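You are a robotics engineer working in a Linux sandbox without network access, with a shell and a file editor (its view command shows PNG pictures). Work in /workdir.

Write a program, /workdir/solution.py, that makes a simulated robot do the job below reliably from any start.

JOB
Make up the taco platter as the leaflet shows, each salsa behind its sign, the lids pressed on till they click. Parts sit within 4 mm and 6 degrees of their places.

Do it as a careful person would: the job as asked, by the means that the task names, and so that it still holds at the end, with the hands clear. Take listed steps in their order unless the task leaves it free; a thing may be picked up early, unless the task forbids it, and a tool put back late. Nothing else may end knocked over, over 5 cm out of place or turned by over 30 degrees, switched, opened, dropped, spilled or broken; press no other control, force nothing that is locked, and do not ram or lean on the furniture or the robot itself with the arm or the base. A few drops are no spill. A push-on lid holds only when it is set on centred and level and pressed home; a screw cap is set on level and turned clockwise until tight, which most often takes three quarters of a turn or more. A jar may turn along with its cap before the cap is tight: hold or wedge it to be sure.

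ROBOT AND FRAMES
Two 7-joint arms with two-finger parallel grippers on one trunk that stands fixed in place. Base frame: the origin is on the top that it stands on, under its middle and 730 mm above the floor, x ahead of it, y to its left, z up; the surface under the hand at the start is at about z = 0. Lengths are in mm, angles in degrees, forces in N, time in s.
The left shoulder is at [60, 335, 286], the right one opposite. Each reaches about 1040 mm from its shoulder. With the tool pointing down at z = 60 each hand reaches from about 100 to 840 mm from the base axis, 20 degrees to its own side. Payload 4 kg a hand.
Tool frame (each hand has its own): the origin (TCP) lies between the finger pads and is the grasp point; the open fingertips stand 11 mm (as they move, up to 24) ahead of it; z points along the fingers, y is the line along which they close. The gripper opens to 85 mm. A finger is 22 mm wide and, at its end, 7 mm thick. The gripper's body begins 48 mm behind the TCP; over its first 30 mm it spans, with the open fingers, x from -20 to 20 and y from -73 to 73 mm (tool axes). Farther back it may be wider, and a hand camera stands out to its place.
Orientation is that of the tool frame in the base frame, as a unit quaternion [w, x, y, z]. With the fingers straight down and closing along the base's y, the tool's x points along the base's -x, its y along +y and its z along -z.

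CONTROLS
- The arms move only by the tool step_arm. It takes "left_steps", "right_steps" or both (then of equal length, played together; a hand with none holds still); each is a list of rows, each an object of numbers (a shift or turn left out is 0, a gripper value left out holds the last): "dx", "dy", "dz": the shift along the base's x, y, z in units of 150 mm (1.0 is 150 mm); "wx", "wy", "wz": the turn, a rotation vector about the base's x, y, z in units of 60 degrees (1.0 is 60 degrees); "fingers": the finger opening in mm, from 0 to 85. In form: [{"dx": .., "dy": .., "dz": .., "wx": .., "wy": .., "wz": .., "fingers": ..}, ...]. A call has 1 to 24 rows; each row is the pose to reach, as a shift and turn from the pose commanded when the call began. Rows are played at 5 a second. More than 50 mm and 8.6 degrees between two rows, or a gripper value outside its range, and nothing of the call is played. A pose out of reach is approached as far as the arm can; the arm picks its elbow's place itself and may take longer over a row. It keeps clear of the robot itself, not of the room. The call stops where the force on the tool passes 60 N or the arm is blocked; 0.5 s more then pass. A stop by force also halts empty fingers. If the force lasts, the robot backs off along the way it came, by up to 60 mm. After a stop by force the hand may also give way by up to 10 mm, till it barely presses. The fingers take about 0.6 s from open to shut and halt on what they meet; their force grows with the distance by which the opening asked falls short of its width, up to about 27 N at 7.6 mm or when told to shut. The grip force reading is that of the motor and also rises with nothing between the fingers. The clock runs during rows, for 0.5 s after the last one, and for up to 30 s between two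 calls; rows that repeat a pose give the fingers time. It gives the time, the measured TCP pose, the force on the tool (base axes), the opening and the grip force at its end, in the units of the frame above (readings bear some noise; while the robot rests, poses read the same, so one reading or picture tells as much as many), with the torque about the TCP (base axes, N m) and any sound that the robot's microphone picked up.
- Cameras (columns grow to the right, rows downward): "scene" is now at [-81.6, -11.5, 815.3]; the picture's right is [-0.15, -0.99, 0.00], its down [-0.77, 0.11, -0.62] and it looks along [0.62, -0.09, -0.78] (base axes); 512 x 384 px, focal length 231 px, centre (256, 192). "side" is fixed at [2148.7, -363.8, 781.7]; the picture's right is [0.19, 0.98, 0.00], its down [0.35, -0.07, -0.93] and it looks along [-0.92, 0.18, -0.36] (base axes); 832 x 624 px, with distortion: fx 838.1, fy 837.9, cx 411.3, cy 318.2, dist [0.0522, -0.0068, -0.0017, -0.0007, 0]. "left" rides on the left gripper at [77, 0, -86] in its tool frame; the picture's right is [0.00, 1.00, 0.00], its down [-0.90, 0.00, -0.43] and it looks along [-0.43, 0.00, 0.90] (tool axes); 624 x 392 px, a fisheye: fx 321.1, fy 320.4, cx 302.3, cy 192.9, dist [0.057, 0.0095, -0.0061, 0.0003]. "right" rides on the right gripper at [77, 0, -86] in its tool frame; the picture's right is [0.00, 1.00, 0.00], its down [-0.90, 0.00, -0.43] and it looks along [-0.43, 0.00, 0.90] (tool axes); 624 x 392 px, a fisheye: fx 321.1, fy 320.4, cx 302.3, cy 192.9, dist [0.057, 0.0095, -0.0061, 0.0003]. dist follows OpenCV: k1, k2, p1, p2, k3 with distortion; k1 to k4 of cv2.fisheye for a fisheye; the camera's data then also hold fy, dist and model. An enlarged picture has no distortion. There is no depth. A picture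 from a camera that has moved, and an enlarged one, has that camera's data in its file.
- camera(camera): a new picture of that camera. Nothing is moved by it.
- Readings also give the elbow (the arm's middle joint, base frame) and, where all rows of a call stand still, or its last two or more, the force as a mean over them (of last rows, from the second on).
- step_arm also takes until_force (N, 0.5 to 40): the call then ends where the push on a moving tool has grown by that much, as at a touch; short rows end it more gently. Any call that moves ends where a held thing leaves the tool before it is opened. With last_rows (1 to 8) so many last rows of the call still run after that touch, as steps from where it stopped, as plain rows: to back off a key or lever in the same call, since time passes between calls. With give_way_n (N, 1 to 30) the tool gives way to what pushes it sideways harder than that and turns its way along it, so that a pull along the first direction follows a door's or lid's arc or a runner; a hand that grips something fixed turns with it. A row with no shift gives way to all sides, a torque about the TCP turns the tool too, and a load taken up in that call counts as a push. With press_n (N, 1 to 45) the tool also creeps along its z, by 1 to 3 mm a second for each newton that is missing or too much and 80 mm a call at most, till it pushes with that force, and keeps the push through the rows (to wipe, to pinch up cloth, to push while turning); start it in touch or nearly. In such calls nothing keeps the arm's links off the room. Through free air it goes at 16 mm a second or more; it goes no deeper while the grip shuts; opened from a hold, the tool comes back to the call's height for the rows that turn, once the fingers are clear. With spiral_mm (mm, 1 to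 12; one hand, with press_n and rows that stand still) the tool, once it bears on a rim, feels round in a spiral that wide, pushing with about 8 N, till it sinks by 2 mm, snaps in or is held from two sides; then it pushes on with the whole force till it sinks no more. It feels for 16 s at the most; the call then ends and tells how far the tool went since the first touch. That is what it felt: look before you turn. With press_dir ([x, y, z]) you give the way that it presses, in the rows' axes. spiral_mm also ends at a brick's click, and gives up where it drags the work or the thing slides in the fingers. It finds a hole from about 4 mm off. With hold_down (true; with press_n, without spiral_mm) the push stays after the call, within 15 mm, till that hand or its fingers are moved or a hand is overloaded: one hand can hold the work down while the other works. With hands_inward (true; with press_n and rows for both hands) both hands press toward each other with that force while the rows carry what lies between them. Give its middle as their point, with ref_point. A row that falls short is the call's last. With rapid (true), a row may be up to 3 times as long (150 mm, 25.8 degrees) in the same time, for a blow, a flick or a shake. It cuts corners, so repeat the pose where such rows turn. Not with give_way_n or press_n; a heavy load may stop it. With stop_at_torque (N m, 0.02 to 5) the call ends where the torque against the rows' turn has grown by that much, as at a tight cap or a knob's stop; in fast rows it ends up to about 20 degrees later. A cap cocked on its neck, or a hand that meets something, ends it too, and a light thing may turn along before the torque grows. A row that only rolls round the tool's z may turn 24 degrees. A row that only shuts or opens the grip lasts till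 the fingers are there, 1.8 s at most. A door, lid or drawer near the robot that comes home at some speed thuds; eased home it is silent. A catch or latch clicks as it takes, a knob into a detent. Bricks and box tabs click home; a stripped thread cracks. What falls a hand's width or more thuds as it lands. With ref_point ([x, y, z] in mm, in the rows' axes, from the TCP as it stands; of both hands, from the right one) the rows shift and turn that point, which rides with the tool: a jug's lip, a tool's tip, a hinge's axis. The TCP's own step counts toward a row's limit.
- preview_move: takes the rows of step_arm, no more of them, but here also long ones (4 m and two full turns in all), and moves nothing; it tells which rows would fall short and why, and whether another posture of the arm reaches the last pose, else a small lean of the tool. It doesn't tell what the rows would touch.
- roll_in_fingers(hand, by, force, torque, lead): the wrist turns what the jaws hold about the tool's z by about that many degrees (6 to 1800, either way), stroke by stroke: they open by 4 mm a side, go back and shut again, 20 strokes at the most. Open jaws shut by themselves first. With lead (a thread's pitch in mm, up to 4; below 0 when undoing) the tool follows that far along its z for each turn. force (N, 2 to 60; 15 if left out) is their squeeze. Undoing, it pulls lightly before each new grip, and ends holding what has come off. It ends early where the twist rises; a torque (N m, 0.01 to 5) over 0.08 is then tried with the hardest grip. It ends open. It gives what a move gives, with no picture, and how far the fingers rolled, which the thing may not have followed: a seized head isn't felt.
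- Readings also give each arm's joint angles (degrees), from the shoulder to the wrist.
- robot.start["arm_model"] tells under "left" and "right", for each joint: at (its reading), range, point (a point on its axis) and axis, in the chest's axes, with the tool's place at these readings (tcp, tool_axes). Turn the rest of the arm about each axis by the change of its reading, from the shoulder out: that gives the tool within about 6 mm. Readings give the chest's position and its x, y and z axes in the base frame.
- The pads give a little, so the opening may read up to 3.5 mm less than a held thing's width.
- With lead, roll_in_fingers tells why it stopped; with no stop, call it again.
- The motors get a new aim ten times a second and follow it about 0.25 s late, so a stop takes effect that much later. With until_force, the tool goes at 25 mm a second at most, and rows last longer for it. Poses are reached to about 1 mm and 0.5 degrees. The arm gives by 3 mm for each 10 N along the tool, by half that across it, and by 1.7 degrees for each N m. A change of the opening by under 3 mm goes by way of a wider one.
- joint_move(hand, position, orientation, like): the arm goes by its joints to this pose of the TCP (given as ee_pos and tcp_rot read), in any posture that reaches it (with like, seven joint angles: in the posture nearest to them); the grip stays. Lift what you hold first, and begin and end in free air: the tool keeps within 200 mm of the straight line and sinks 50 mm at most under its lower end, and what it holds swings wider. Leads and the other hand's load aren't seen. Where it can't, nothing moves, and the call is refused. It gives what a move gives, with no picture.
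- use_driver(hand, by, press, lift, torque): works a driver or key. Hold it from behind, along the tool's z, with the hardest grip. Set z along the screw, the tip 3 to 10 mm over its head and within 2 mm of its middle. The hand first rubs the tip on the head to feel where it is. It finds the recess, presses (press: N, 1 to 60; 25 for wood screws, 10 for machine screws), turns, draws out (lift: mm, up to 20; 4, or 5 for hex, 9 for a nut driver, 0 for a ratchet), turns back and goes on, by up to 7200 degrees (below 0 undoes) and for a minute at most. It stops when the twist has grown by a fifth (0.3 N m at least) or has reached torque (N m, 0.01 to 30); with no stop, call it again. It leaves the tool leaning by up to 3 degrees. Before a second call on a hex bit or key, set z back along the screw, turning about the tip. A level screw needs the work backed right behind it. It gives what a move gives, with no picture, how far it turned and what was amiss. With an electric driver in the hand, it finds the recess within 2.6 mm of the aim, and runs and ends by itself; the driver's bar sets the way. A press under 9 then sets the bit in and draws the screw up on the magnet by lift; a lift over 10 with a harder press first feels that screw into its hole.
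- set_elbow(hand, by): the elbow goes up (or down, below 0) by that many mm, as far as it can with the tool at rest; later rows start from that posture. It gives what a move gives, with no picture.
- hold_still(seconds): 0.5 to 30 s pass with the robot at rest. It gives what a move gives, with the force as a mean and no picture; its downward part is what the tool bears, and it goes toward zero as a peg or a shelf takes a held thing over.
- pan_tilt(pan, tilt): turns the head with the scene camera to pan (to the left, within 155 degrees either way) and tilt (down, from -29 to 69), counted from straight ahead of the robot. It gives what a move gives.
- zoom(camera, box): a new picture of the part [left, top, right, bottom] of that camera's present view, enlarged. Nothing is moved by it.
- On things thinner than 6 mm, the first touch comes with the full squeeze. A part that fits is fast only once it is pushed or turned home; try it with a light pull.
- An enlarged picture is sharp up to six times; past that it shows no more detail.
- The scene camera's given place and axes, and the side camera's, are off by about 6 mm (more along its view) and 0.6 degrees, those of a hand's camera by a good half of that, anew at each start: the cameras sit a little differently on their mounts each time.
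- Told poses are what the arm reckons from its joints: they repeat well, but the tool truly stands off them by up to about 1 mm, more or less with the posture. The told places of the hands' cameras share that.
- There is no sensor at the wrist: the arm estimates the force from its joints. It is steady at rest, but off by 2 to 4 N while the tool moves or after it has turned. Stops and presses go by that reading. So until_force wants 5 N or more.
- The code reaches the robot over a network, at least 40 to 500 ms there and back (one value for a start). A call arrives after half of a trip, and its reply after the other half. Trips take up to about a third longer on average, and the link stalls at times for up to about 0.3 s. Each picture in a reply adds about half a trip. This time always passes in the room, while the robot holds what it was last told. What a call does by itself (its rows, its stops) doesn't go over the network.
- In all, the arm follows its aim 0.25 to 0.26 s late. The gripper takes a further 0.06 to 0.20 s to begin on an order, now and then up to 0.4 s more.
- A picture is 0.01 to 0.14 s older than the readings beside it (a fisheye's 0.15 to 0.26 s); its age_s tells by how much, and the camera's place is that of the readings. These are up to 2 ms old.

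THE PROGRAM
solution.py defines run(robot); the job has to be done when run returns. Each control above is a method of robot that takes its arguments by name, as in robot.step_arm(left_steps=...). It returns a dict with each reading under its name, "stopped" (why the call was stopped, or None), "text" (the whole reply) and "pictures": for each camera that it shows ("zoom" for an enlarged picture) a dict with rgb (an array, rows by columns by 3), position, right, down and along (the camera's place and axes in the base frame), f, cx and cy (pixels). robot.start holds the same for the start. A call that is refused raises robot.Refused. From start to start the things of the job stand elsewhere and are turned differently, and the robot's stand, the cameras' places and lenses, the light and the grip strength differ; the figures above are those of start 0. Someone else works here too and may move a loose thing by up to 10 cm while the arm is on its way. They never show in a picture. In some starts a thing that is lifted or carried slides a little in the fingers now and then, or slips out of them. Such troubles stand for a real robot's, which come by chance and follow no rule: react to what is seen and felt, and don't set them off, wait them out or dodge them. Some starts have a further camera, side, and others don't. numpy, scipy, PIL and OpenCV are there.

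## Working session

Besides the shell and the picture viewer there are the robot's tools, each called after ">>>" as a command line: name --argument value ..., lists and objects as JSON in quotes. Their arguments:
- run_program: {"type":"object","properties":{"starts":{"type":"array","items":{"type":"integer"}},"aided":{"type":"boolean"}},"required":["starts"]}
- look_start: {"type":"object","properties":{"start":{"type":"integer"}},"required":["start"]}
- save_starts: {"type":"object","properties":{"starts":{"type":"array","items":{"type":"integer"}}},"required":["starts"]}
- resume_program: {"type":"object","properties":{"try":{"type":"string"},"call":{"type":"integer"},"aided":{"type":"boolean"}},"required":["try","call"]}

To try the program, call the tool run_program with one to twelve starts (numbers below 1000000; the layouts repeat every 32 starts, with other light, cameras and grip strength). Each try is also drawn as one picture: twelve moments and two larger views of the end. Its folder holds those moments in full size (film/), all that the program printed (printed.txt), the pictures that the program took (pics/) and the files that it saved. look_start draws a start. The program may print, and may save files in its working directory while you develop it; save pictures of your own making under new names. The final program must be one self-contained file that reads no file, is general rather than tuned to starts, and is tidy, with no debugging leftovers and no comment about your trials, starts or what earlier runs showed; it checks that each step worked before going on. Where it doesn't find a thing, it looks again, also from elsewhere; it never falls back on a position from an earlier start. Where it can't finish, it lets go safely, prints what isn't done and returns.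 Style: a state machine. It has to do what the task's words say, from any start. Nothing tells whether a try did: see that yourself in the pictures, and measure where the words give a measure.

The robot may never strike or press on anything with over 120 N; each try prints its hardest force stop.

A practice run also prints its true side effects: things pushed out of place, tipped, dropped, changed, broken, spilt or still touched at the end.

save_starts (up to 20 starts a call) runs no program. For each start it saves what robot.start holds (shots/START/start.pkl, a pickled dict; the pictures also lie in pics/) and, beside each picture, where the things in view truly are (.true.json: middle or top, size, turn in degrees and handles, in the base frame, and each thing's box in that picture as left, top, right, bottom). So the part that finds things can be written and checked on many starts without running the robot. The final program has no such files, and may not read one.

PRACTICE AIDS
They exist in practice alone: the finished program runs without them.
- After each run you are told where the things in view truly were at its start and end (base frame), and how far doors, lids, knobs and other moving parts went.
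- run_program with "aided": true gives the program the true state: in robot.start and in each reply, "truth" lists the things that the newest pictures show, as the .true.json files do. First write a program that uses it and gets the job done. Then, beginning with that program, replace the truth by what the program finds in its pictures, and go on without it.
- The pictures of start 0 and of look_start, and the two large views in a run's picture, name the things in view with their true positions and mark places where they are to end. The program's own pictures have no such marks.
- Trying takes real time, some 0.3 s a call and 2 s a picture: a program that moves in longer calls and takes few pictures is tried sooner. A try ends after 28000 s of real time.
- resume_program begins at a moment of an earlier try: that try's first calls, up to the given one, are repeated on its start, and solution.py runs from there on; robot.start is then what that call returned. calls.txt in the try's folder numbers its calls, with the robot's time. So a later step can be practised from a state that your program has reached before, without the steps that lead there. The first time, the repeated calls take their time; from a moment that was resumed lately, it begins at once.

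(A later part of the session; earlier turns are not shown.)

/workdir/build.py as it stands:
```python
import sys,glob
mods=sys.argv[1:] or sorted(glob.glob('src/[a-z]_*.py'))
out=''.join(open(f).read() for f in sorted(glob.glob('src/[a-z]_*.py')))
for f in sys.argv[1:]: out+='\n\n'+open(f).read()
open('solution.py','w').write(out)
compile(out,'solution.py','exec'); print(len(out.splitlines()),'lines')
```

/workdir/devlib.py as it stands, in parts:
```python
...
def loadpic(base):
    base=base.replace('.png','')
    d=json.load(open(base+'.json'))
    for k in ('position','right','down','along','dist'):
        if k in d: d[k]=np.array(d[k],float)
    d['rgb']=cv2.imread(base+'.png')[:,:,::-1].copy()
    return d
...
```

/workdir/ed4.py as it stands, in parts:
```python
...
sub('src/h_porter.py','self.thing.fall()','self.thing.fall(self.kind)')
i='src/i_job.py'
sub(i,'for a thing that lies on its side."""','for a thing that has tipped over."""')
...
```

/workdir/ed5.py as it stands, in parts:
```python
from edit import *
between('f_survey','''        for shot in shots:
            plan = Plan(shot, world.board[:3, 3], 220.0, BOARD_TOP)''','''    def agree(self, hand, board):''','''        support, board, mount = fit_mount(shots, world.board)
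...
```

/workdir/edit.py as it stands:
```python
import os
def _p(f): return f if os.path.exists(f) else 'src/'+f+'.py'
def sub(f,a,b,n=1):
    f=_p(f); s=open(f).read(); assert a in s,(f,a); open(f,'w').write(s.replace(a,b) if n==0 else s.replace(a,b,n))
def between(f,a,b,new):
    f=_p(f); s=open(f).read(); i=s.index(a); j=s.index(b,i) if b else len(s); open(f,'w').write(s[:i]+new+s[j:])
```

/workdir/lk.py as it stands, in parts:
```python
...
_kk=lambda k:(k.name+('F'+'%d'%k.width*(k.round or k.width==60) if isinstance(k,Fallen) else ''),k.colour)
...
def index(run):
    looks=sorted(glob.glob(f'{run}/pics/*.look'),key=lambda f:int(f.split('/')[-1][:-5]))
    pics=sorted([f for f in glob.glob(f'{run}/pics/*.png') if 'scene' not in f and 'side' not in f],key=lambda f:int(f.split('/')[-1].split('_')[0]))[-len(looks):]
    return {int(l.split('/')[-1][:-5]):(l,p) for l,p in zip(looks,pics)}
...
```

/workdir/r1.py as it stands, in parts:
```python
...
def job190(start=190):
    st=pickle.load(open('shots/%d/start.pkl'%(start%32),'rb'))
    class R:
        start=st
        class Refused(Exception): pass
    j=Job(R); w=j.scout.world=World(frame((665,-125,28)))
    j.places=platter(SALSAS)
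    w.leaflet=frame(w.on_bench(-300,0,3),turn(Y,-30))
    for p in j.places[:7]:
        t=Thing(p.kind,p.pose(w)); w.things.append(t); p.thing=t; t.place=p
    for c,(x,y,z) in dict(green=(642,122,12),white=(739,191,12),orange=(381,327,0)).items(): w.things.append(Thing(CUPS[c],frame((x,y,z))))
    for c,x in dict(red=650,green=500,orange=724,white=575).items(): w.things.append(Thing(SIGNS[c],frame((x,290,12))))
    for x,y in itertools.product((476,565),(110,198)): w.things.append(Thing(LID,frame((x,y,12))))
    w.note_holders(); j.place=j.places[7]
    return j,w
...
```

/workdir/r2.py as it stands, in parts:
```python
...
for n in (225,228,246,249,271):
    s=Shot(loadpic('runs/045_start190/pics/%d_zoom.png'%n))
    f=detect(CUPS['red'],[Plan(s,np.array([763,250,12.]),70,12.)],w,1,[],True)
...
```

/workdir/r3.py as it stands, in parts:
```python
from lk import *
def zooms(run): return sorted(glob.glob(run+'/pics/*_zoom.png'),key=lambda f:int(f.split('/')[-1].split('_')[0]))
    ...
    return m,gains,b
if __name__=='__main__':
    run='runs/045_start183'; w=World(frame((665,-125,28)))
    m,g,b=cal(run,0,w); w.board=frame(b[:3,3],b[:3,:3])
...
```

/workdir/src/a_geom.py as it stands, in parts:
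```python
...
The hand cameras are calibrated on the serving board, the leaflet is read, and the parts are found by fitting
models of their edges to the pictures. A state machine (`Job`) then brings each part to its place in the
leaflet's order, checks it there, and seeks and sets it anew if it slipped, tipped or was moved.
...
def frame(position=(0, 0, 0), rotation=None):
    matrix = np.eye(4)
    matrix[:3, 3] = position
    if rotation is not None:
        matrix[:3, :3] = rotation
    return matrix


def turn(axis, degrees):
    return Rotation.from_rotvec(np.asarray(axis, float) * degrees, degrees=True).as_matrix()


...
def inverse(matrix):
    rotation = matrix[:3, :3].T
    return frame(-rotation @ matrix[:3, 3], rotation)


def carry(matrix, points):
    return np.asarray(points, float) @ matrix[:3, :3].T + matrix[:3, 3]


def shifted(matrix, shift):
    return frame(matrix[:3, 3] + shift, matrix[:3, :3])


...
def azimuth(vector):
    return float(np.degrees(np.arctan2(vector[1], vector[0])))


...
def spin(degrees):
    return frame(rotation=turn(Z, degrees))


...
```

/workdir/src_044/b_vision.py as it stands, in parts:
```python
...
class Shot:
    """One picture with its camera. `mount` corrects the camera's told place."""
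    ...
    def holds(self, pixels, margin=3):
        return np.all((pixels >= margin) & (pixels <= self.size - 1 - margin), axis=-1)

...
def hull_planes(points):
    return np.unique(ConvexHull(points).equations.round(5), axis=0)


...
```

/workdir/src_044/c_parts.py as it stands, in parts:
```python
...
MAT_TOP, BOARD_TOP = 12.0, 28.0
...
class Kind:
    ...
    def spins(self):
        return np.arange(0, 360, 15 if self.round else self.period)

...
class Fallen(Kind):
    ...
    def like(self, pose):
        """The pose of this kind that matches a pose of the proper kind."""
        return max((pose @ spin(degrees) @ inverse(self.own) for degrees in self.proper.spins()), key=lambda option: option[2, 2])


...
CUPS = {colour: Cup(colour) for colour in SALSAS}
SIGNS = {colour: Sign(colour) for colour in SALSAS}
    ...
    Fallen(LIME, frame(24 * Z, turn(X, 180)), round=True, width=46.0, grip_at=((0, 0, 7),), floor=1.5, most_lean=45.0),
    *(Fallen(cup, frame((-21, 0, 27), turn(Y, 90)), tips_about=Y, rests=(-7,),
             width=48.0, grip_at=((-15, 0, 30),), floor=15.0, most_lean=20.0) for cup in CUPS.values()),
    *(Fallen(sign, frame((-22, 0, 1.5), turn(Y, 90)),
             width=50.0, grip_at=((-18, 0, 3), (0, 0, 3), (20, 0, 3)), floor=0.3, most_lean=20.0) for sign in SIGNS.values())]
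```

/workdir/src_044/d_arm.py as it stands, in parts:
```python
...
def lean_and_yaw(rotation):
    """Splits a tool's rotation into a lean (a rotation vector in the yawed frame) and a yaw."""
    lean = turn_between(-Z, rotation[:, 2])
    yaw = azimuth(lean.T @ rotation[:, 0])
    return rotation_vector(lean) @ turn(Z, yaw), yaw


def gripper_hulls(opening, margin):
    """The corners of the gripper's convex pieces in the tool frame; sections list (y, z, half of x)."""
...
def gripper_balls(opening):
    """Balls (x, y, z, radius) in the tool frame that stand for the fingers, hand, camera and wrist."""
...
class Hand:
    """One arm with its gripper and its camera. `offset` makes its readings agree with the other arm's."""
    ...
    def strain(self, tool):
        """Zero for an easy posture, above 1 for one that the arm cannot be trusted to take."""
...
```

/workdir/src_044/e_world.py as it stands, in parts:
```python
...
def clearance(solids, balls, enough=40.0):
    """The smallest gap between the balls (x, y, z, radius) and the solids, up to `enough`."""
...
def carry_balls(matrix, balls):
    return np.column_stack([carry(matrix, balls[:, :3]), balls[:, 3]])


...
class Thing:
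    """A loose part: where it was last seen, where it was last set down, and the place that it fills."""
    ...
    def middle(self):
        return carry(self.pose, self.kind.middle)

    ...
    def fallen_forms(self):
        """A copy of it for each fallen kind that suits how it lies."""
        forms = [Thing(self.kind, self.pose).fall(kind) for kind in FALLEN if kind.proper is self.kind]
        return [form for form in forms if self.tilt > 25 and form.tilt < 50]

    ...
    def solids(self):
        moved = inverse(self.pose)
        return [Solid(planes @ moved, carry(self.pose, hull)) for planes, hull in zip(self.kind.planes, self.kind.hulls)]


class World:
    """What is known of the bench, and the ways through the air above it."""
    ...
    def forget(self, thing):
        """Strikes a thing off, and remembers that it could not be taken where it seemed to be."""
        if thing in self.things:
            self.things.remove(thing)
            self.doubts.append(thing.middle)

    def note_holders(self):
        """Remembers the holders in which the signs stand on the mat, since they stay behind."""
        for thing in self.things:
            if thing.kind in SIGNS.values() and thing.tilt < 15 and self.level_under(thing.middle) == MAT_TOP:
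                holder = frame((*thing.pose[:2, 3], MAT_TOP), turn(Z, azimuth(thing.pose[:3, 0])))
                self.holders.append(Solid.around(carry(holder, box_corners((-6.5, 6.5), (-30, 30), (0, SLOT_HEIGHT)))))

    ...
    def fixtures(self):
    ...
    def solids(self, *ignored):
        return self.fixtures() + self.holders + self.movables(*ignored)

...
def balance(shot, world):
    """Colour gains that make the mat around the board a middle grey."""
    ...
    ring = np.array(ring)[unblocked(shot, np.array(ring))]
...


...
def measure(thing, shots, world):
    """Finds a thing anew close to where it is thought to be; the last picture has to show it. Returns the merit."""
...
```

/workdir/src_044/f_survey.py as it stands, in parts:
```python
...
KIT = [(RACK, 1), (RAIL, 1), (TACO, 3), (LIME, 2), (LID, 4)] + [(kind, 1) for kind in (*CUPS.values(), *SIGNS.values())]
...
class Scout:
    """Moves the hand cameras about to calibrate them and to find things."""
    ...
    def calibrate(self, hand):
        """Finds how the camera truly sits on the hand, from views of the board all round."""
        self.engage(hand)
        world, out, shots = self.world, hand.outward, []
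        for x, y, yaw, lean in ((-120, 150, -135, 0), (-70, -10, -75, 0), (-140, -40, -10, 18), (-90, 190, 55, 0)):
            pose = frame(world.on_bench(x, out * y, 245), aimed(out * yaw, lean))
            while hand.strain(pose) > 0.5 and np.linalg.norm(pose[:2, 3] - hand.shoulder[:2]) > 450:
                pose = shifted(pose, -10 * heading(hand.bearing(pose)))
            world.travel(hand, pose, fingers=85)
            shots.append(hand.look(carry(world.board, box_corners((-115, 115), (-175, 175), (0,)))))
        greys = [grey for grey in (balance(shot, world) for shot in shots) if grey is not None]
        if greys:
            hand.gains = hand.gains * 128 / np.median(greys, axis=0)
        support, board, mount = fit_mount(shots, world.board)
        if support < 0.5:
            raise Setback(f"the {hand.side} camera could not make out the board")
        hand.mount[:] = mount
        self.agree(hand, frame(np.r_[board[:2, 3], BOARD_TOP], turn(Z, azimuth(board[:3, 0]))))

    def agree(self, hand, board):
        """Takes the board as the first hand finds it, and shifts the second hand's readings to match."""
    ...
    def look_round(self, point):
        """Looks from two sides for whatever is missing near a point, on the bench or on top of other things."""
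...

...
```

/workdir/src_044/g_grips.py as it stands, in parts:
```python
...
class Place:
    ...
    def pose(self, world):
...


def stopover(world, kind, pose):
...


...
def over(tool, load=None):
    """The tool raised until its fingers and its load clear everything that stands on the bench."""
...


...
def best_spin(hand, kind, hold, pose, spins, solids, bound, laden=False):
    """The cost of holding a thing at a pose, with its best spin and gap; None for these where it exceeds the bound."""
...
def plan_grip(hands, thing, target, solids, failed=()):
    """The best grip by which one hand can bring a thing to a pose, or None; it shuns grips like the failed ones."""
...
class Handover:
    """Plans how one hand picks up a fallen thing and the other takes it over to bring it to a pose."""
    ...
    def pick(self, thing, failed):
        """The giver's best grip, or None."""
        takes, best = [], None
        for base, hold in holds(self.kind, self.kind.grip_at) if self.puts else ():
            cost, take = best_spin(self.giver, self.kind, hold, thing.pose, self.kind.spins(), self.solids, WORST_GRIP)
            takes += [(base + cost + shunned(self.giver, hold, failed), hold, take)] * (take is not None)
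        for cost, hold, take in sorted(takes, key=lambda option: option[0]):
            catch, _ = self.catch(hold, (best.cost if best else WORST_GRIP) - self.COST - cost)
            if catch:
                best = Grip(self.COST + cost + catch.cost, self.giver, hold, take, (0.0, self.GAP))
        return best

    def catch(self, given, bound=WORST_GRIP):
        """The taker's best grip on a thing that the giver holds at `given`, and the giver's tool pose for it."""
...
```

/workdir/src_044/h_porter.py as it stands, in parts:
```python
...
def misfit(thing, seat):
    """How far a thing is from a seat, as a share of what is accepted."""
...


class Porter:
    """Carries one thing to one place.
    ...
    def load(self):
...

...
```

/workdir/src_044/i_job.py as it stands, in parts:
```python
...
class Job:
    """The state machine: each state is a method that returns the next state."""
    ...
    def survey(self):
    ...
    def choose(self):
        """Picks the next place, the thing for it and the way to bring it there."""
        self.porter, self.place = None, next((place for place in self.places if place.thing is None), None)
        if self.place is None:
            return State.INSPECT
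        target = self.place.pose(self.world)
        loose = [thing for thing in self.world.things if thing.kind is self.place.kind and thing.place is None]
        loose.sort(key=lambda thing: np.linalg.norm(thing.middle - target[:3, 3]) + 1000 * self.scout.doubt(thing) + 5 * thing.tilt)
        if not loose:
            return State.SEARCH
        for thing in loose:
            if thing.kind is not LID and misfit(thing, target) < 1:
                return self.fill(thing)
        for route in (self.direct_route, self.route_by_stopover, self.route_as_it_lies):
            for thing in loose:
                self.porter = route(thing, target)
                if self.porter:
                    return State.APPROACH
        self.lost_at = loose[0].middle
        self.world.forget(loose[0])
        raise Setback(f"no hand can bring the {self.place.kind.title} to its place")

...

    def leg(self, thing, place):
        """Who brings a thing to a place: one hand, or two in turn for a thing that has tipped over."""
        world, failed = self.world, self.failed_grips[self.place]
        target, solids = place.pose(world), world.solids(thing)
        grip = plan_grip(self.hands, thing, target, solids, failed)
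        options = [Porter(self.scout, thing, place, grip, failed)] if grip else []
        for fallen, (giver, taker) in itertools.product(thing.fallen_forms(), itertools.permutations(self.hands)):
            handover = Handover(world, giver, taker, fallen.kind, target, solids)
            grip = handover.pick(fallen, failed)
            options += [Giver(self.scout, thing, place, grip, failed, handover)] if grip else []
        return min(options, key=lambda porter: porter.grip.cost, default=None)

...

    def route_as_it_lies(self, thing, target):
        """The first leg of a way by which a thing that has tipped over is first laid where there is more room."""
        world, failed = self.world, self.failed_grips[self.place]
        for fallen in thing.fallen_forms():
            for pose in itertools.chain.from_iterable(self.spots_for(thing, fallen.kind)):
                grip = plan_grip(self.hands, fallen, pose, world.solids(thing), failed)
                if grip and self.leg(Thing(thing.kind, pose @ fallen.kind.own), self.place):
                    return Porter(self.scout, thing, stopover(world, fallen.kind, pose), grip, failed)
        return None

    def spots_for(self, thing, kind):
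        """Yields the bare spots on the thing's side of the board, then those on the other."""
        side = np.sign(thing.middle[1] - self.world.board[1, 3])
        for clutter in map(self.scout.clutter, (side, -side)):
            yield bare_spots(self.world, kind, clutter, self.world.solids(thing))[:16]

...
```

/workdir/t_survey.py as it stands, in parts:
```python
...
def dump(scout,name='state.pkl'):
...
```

```bash
cd /workdir && cat > ed7.py <<'EOF'
from edit import *
bal='''        greys = [grey for grey in (balance(shot, world) for shot in shots) if grey is not None]
        if greys:
            hand.gains = hand.gains * 128 / np.median(greys, axis=0)
'''
sub('f_survey',bal,'')
end='''        self.agree(hand, frame(np.r_[board[:2, 3], BOARD_TOP], turn(Z, azimuth(board[:3, 0]))))
'''
sub('f_survey',end,end+bal)
EOF
cat > r6.py <<'EOF'
from lk import *
import time
def replay(run,start):
    st=pickle.load(open('shots/%d/start.pkl'%(start%32),'rb'))
    for c in ('scene','left','right'): st['pictures'][c]=loadpic(run+'/pics/000_%s.png'%c)
    fs=[f for f in sorted(glob.glob(run+'/pics/*.png'),key=lambda f:int(f.split('/')[-1].split('_')[0])) if '000_' not in f]
    class R:
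        start=st
        class Refused(Exception): pass
    j=Job(R); j.fs=fs
    def look(self,points=None):
        f=j.fs.pop(0); s=Shot(loadpic(f),self.mount,self.gains); s.tool=shifted(s.told@inverse(self.camera_in_tool),self.offset); s.told=shifted(s.told,self.offset)
        s.blinds=[hull_planes(carry(s.tool,h)) for h in gripper_hulls(88.4,1.2)]; print(' look',f.split('/')[-1],self.side,end=';'); return s
    Hand.look=look; World.travel=lambda *a,**k:None; Hand.move=lambda *a,**k:None; World.vantage=lambda *a,**k:None
    return j
def show(w):
    print(); print('board',w.board[:3,3],'leaflet',w.leaflet[:3,3],azimuth(w.leaflet[:3,0]))
    for t in w.things: print('  ',t.kind.title,t.middle.round(),round(t.tilt),round(azimuth(t.pose[:3,0])))
if __name__=='__main__':
    j=replay('runs/045_start190',190); j.survey(); w=j.world; show(w)
    for p in j.places[:7]:
        t=[t for t in w.things if t.kind is p.kind and t.place is None][0]; t.pose=p.pose(w); p.thing=t; t.place=p
    j.place=j.places[7]; w.forget([t for t in w.things if t.kind is CUPS['red']][0])
    j.fs=[f for f in j.fs if int(f.split('/')[-1].split('_')[0])>=225]
    j.scout.look_round(np.array([745,200,100.])); show(w)
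    t=[t for t in w.things if t.kind is CUPS['red']][0]; fl=t.fallen_forms()[0]
    print(j.leg(t,j.place),[round(float(c),1) for base,hold in holds(fl.kind,fl.kind.grip_at) for c,k in [best_spin(j.hands[0],fl.kind,hold,fl.pose,fl.kind.spins(),w.solids(t),60)]])
    H=Handover(w,j.hands[0],j.hands[1],fl.kind,j.place.pose(w),w.solids(t)); print(len(H.puts),[H.catch(hold)[0] and round(float(H.catch(hold)[0].cost),1) for b,hold in holds(fl.kind,fl.kind.grip_at)])
    pickle.dump((w.board,w.leaflet,[(_kk(x.kind),x.pose) for x in w.things]),open('w190.pkl','wb'))
EOF
sed -i 's/^from lk import \*/from lk import *\nfrom lk import _kk/' r6.py; timeout 120 python r6.py; python ed7.py
```

```text
 look 007_zoom.png left; look 010_zoom.png left; look 012_zoom.png left; look 015_zoom.png left; look 019_zoom.png right; look 022_zoom.png right; look 024_zoom.png right; look 027_zoom.png right; look 030_right.png right; look 032_zoom.png right; look 035_zoom.png right; look 039_zoom.png left; look 043_zoom.png right; look 046_zoom.png left; look 049_zoom.png left;
board [ 665.47 -125.81   28.  ] leaflet [ 389.25 -227.45    4.59] -1.0975432727483938
   rack [ 481. -451.   27.] 0 0
   rail [ 482. -126.   19.] 0 0
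   taco [ 706. -446.   37.] 0 0
   taco [ 706. -366.   38.] 0 0
   taco [ 687. -604.   34.] 8 -59
   lime [ 564. -478.   24.] 0 0
   lime [ 582. -380.   24.] 0 0
   lid [566. 197.  18.] 0 0
   lid [566. 109.  18.] 0 0
   lid [478. 198.  18.] 0 0
   lid [478. 109.  18.] 0 0
   red cup [757. 369.  21.] 0 0
   green cup [643. 122.  33.] 0 0
   orange cup [387. 323.  29.] 86 -52
   white cup [741. 196.  33.] 0 0
   red sign [652. 289.  34.] 0 0
   green sign [502. 289.  34.] 0 0
   orange sign [727. 288.  34.] 0 0
   white sign [577. 289.  34.] 0 0
 look 225_zoom.png left; look 228_zoom.png left;
board [ 665.47 -125.81   28.  ] leaflet [ 389.25 -227.45    4.59] -1.0975432727483938
   rack [ 617. -168.   43.] 0 0
   rail [ 717. -126.   35.] 0 0
   taco [ 618. -101.   56.] 0 0
   taco [ 617. -168.   56.] 0 0
   taco [ 617. -234.   56.] 0 0
   lime [648.   2.  40.] 0 0
   lime [586.   2.  40.] 0 0
   lid [566. 197.  18.] 0 0
   lid [566. 109.  18.] 0 0
   lid [478. 198.  18.] 0 0
   lid [478. 109.  18.] 0 0
   green cup [643. 122.  33.] 0 0
   orange cup [387. 323.  29.] 86 -52
   white cup [741. 196.  33.] 0 0
   red sign [652. 289.  34.] 0 0
   green sign [502. 289.  34.] 0 0
   orange sign [727. 288.  34.] 0 0
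   white sign [577. 289.  34.] 0 0
   red cup [765. 252.  31.] 83 -17
None [60.0, 60.0, 60.0, 60.0, 60.0, 60.0, 60.0, 60.0, 60.0, 60.0, 60.0, 60.0, 60.0, 60.0, 60.0, 60.0, 60.0, 60.0]
19 [2.0, 2.3, 1.4, 2.5, 2.3, 1.6, 0.9, 2.8, 3.9, 1.1, 0.6, 3.3, 4.4, 0.8, 0.6, 6.0, 5.9, 0.8]
```

```bash
cd /workdir && cat > ed8.py <<'EOF'
from edit import *
sub('c_parts','''             width=48.0, grip_at=((-15, 0, 30),), floor=15.0, most_lean=20.0) for cup in CUPS.values()),
''','''             width=width, grip_at=((x, 0, 30),), floor=15.0, most_lean=20.0)
      for cup in CUPS.values() for x, width in ((-15, 48.0), (8, 53.0))),
''')
sub('i_job','''(self.direct_route, self.route_by_stopover, self.route_as_it_lies):''','''(self.direct_route, self.route_by_stopover, self.route_for_neighbour, self.route_as_it_lies):''')
sub('i_job','''    def route_as_it_lies(self, thing, target):''','''    def route_for_neighbour(self, thing, target):
        """A way to take a loose part that hems the thing in to a bare spot."""
        world, failed = self.world, self.failed_grips[self.place]
        for other in world.things:
            gap = np.linalg.norm(other.middle - thing.middle) - other.kind.radius - thing.kind.radius
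            movable = other is not thing and other.place is None and other.kind not in SIGNS.values()
            if movable and gap < 30 and self.leg(thing, self.place, other):
                for pose in itertools.chain.from_iterable(self.spots_for(other, other.kind)):
                    grip = plan_grip(self.hands, other, pose, world.solids(other), failed)
                    if grip:
                        return Porter(self.scout, other, stopover(world, other.kind, pose), grip, failed)
        return None

    def route_as_it_lies(self, thing, target):''')
sub('i_job','''    def leg(self, thing, place):
        """Who brings a thing to a place: one hand, or two in turn for a thing that has tipped over."""''','''    def leg(self, thing, place, *gone):
        """Who brings a thing to a place, once others are `gone`: one hand, or two in turn for a thing that has tipped over."""''')
sub('i_job','''place.pose(world), world.solids(thing)
''','''place.pose(world), world.solids(thing, *gone)
''')
EOF
python ed8.py; cat > r7.py <<'EOF'
from r6 import *
j=replay('runs/045_start190',190); j.survey(); w=j.world
for p in j.places[:7]:
    t=[t for t in w.things if t.kind is p.kind and t.place is None][0]; t.pose=p.pose(w); p.thing=t; t.place=p
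j.place=j.places[7]; w.forget([t for t in w.things if t.kind is CUPS['red']][0])
j.fs=[f for f in j.fs if int(f.split('/')[-1].split('_')[0])>=225]
j.scout.look_round(np.array([745,200,100.])); print(); print([h.gains for h in j.hands])
t=[t for t in w.things if t.kind is CUPS['red']][0]; fs=list(j.fs)
for fl in t.fallen_forms(): print(fl.kind.width,[round(float(c),1) for base,hold in holds(fl.kind,fl.kind.grip_at) for c,k in [best_spin(j.hands[0],fl.kind,hold,fl.pose,fl.kind.spins(),w.solids(t),60)]])
for route in (j.direct_route,j.route_by_stopover,j.route_for_neighbour,j.route_as_it_lies):
    j.fs=list(fs); t0=time.time(); p=route(t,j.place.pose(w))
    print('\n',route.__name__,p and (type(p).__name__,p.thing.kind.title,p.kind.width,p.hand.side,round(p.grip.cost,1),p.place.pose(w)[:3,3]),'%.1fs'%(time.time()-t0))
EOF
cat > r8.py <<'EOF'
from r6 import *
j=replay('runs/045_start183',183); j.survey(); print(); print([h.gains for h in j.hands]); w=j.world; h=j.hands[0]
w.things=[]
for p in j.places:
    t=Thing(p.kind,p.pose(w)); t.seat=t.pose; w.things.append(t); p.thing=t
for n in (611,613,615,636):
    s=Shot(loadpic('runs/045_start183/pics/%d_zoom.png'%n),h.mount,h.gains)
    for p in j.places[5:7]:
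        t=p.thing; seat=t.pose=t.seat=p.pose(w)
        try: r=measure(t,[s],w); r=(round(r,2),round(float(misfit(t,seat)),2))
        except Setback: r=None
        print(n,r,end='; '); t.pose=seat
EOF
timeout 150 python r8.py > o2.txt 2>&1 & timeout 150 python r7.py | sed 's/ look [^;]*;//g'; wait; sed 's/ look [^;]*;//g' o2.txt; echo; sed -n '188,204p' runs/045_start190/calls.txt | tr '\n' ';'
```

```text
[array([0.92, 0.91, 0.91]), array([1.04, 1.02, 1.04])]
48.0 [60.0, 60.0, 60.0, 60.0, 60.0, 60.0, 60.0, 60.0, 60.0, 60.0, 60.0, 60.0, 60.0, 60.0, 60.0, 60.0, 60.0, 60.0]
53.0 [60.0, 60.0, 60.0, 60.0, 60.0, 60.0, 60.0, 60.0, 60.0, 60.0, 60.0, 60.0, 60.0, 60.0, 60.0, 60.0, 60.0, 60.0]

 direct_route None 2.4s

 route_by_stopover None 17.3s

 route_for_neighbour None 2.0s

 route_as_it_lies None 7.0s

[array([0.95, 1.04, 1.17]), array([1.07, 1.07, 1.15])]
611 (0.62, 0.14); 611 (0.55, 0.35); 613 (0.63, 0.09); 613 (0.52, 0.25); 615 (0.63, 0.11); 615 (0.63, 0.32); 636 (0.49, 0.15); 636 (0.16, 0.29); 
188 327.4 s step_arm;189 329.6 s step_arm;190 330.9 s step_arm;191 332.5 s step_arm;192 334.6 s step_arm;193 334.7 s zoom;194 337.8 s step_arm;195 339.0 s set_elbow;196 339.1 s zoom;197 346.9 s step_arm;198 347.1 s zoom;199 357.6 s step_arm;200 359.6 s step_arm;201 359.8 s zoom;202 370.8 s step_arm;203 373.3 s step_arm;204 373.4 s zoom;
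```

```bash
cd /workdir && cat > r9.py <<'EOF'
from r1 import *
j,w=job190()
w.board,w.leaflet,things=pickle.load(open('w190.pkl','rb'))
K={(k.name,k.colour):k for k,_ in KIT}
w.things=[Thing(K[a],p) for a,p in things]; w.holders=[]; w.note_holders(); t=w.things[-1]; h=j.hands[0]
print(t.middle,t.foot,azimuth(t.pose[:3,2]))
for dz in (0,4):
  for fl in Thing(t.kind,shifted(t.pose,dz*Z)).fallen_forms():
    print(dz,fl.kind.width,fl.tilt,fl.pose[:3,:3].round(2).tolist())
    for base,hold in holds(fl.kind,fl.kind.grip_at)[::3]:
        tool=fl.pose@hold; b=carry_balls(tool,gripper_balls(fl.kind.width+7))
        print('  ',lean_and_yaw(tool[:3,:3])[0].round(),'strain %.2f %.2f'%(h.strain(tool),h.strain(over(tool))),'fix %.1f'%clearance(w.fixtures(),b),'hold %.1f'%clearance(w.holders,b),[round(clearance(x.solids(),b),1) for x in w.things if x.kind in(SIGNS['orange'],CUPS['white'])])
EOF
python r9.py
```

```text
[764.91 251.62  31.05] 6.696128008611677 70.20704708506823
0 48.0 8.293412595921026 [[0.34, -0.94, 0.03], [0.93, 0.33, -0.14], [0.12, 0.08, 0.99]]
   [ 5. -7.  0.] strain 1.01 1.46 fix 5.8 hold -0.4 [12.8, 2.5]
   [-5.  2.  0.] strain 1.12 1.56 fix 7.4 hold -0.5 [13.7, 0.9]
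   [  5. -17.   0.] strain 0.96 1.26 fix 6.1 hold 2.9 [10.3, 2.5]
   [-5. 17.  0.] strain 0.96 1.26 fix 6.1 hold 2.9 [10.3, 2.5]
   [5. 8. 0.] strain 1.40 1.82 fix 8.0 hold 0.7 [16.0, -2.6]
   [ -5. -13.   0.] strain 1.55 1.96 fix 7.9 hold 1.5 [16.4, -2.4]
0 53.0 8.293412595921026 [[0.34, -0.94, 0.03], [0.93, 0.33, -0.14], [0.12, 0.08, 0.99]]
   [ 5. -7.  0.] strain 1.10 1.54 fix 8.5 hold 0.3 [31.4, -3.8]
   [-5.  2.  0.] strain 1.23 1.66 fix 10.2 hold 1.6 [32.8, -3.9]
   [  5. -17.   0.] strain 0.98 1.31 fix 8.9 hold 0.7 [28.4, -4.1]
   [-5. 17.  0.] strain 0.98 1.31 fix 8.9 hold 0.7 [28.4, -4.1]
   [5. 8. 0.] strain 1.54 1.96 fix 10.7 hold 2.5 [34.4, -2.5]
   [ -5. -13.   0.] strain 1.72 2.12 fix 10.6 hold 2.5 [36.1, -2.0]
4 48.0 8.293412595921026 [[0.34, -0.94, 0.03], [0.93, 0.33, -0.14], [0.12, 0.08, 0.99]]
   [ 5. -7.  0.] strain 1.02 1.45 fix 9.8 hold 3.1 [12.4, 2.5]
   [-5.  2.  0.] strain 1.13 1.56 fix 11.4 hold 3.1 [13.2, 0.9]
   [  5. -17.   0.] strain 0.97 1.26 fix 10.1 hold 5.7 [9.9, 2.5]
   [-5. 17.  0.] strain 0.97 1.26 fix 10.1 hold 5.7 [9.9, 2.5]
   [5. 8. 0.] strain 1.40 1.81 fix 12.0 hold 3.0 [15.6, -2.6]
   [ -5. -13.   0.] strain 1.56 1.95 fix 11.9 hold 3.3 [15.9, -2.4]
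4 53.0 8.293412595921026 [[0.34, -0.94, 0.03], [0.93, 0.33, -0.14], [0.12, 0.08, 0.99]]
   [ 5. -7.  0.] strain 1.11 1.53 fix 12.5 hold 3.9 [31.4, -3.8]
   [-5.  2.  0.] strain 1.24 1.66 fix 14.2 hold 5.6 [32.8, -3.4]
   [  5. -17.   0.] strain 0.98 1.30 fix 12.9 hold 4.3 [28.1, -4.1]
   [-5. 17.  0.] strain 0.98 1.30 fix 12.9 hold 4.3 [28.1, -4.1]
   [5. 8. 0.] strain 1.55 1.95 fix 14.7 hold 6.2 [36.4, -2.5]
   [ -5. -13.   0.] strain 1.72 2.11 fix 14.6 hold 6.0 [35.9, -2.0]
```

```bash
cd /workdir && cat > ed9.py <<'EOF'
from edit import *
sub('c_parts','''             width=width, grip_at=((x, 0, 30),), floor=15.0, most_lean=20.0)
      for cup in CUPS.values() for x, width in ((-15, 48.0), (8, 53.0))),
''','''             width=48.0, grip_at=((-15, 0, 30),), floor=15.0, most_lean=20.0) for cup in CUPS.values()),
''')
sub('c_parts','''tips_about=Y, rests=(-7,),
''','''tips_about=Y, rests=(-7,), rolls=(0.0, -9.0, 9.0, -18.0, 18.0),
''')
sub('c_parts','''        return max((pose @ spin(degrees) @ inverse(self.own) for degrees in self.proper.spins()), key=lambda option: option[2, 2])''',
'''        spins = np.arange(0, 360, 2 if self.proper.round else self.proper.period)
        return max((pose @ spin(degrees) @ inverse(self.own) for degrees in spins), key=lambda option: option[2, 2])''')
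sub('g_grips','''holds(self.kind, self.kind.grip_at) if self.puts''','''holds(self.kind, self.kind.grip_at, self.kind.rolls) if self.puts''')
sub('i_job','''self.route_for_neighbour, self.route_as_it_lies):''','''self.route_as_it_lies, self.route_for_neighbour):''')
s=open('src/i_job.py').read(); a=s.index('    def route_for_neighbour'); b=s.index('    def route_as_it_lies'); c=s.index('    def spots_for')
open('src/i_job.py','w').write(s[:a]+s[b:c]+s[a:b]+s[c:])
EOF
python ed9.py; cat > r10.py <<'EOF'
from r1 import *
j,w=job190()
w.board,w.leaflet,things=pickle.load(open('w190.pkl','rb'))
K={(k.name,k.colour):k for k,_ in KIT}
w.things=[Thing(K[a],p) for a,p in things]; w.holders=[]; w.note_holders(); t=w.things[-1]
for p,x in zip(j.places[:7],w.things): p.thing=x; x.place=p
d=lambda p:p and (type(p).__name__,p.thing.kind.title,p.hand.side,round(p.grip.cost,1),lean_and_yaw((p.thing.fallen_forms() or [p.thing])[0].pose[:3,:3]@p.grip.hold[:3,:3])[0].round(),p.place.pose(w)[:3,3].round())
t0=time.time(); print(d(j.leg(t,j.place)),'%.1fs'%(time.time()-t0))
own=t.pose
for yaw in (0,45,90,135,180,270):
    t.pose=frame((770,380,0),turn(Z,yaw))@frame((0,0,24),turn(Y,83))@frame((0,0,-21)); t0=time.time(); print(yaw,d(j.leg(t,j.place)),'%.1fs'%(time.time()-t0))
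# hemmed in by the white cup
t.pose=frame((700,190,12),turn(Z,0))@frame((0,0,24),turn(Y,83))@frame((0,0,-21))
white=[x for x in w.things if x.kind is CUPS['white']][0]; white.pose=frame((690,241,12))
s=Shot(loadpic('runs/045_start190/pics/231_zoom.png')); s.tool=np.eye(4)
Scout.view_area=lambda *a,**k:s
for r in (j.direct_route,j.route_for_neighbour):
    t0=time.time(); print(r.__name__,d(r(t,j.place.pose(w))),'%.1fs'%(time.time()-t0))
EOF
timeout 120 python r10.py; python build.py; grep -n "step_arm\|zoom" runs/045_start190/calls.txt | sed -n '165,186p' | awk '{printf "%s:%s:%s ",$1,$2,$4}'
```

```text
('Giver', 'red cup', 'left', np.float64(16.1), array([ -0., -27.,   0.]), array([ 717., -237.,   28.])) 1.9s
0 ('Giver', 'red cup', 'left', np.float64(26.3), array([ 18., -12.,   0.]), array([ 717., -237.,   28.])) 1.6s
45 ('Giver', 'red cup', 'left', np.float64(6.3), array([ 0., 12.,  0.]), array([ 717., -237.,   28.])) 1.9s
90 ('Giver', 'red cup', 'left', np.float64(11.6), array([-0., 12.,  0.]), array([ 717., -237.,   28.])) 2.3s
135 ('Giver', 'red cup', 'left', np.float64(13.7), array([-0., -3.,  0.]), array([ 717., -237.,   28.])) 1.9s
180 ('Giver', 'red cup', 'left', np.float64(32.9), array([18., -7.,  0.]), array([ 717., -237.,   28.])) 1.9s
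270 ('Giver', 'red cup', 'left', np.float64(17.8), array([0., 8., 0.]), array([ 717., -237.,   28.])) 2.2s
direct_route None 1.7s
route_for_neighbour ('Porter', 'white cup', 'left', np.float64(0.5), array([0., 0., 0.]), array([491., -25.,  12.])) 4.2s
2419 lines
166:166:290.8:step_arm 167:167:294.3:step_arm 168:168:294.4:zoom 169:169:296.3:step_arm 170:170:296.5:zoom 171:171:297.8:step_arm 172:172:300.7:step_arm 173:173:302.0:step_arm 174:174:304.0:step_arm 175:175:304.2:zoom 176:176:308.4:step_arm 177:177:311.1:step_arm 179:179:312.4:zoom 180:180:313.9:step_arm 182:182:317.4:step_arm 183:183:317.6:zoom 184:184:318.9:step_arm 185:185:322.9:step_arm 186:186:323.1:zoom 187:187:324.9:step_arm 188:188:327.4:step_arm 189:189:329.6:step_arm 
```

```bash
cd /workdir && python build.py && cp solution.py final_046.py && rm -rf src_046 && cp -r src src_046 && sed -n '/def calibrate/,/def agree/p' solution.py
```

```text
2419 lines
    def calibrate(self, hand):
        """Finds how the camera truly sits on the hand, from views of the board all round."""
        self.engage(hand)
        world, out, shots = self.world, hand.outward, []
        for x, y, yaw, lean in ((-120, 150, -135, 0), (-70, -10, -75, 0), (-140, -40, -10, 18), (-90, 190, 55, 0)):
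            pose = frame(world.on_bench(x, out * y, 245), aimed(out * yaw, lean))
            while hand.strain(pose) > 0.5 and np.linalg.norm(pose[:2, 3] - hand.shoulder[:2]) > 450:
                pose = shifted(pose, -10 * heading(hand.bearing(pose)))
            world.travel(hand, pose, fingers=85)
            shots.append(hand.look(carry(world.board, box_corners((-115, 115), (-175, 175), (0,)))))
        support, board, mount = fit_mount(shots, world.board)
        if support < 0.5:
            raise Setback(f"the {hand.side} camera could not make out the board")
        hand.mount[:] = mount
        self.agree(hand, frame(np.r_[board[:2, 3], BOARD_TOP], turn(Z, azimuth(board[:3, 0]))))
        greys = [grey for grey in (balance(shot, world) for shot in shots) if grey is not None]
        if greys:
            hand.gains = hand.gains * 128 / np.median(greys, axis=0)

    def agree(self, hand, board):
```

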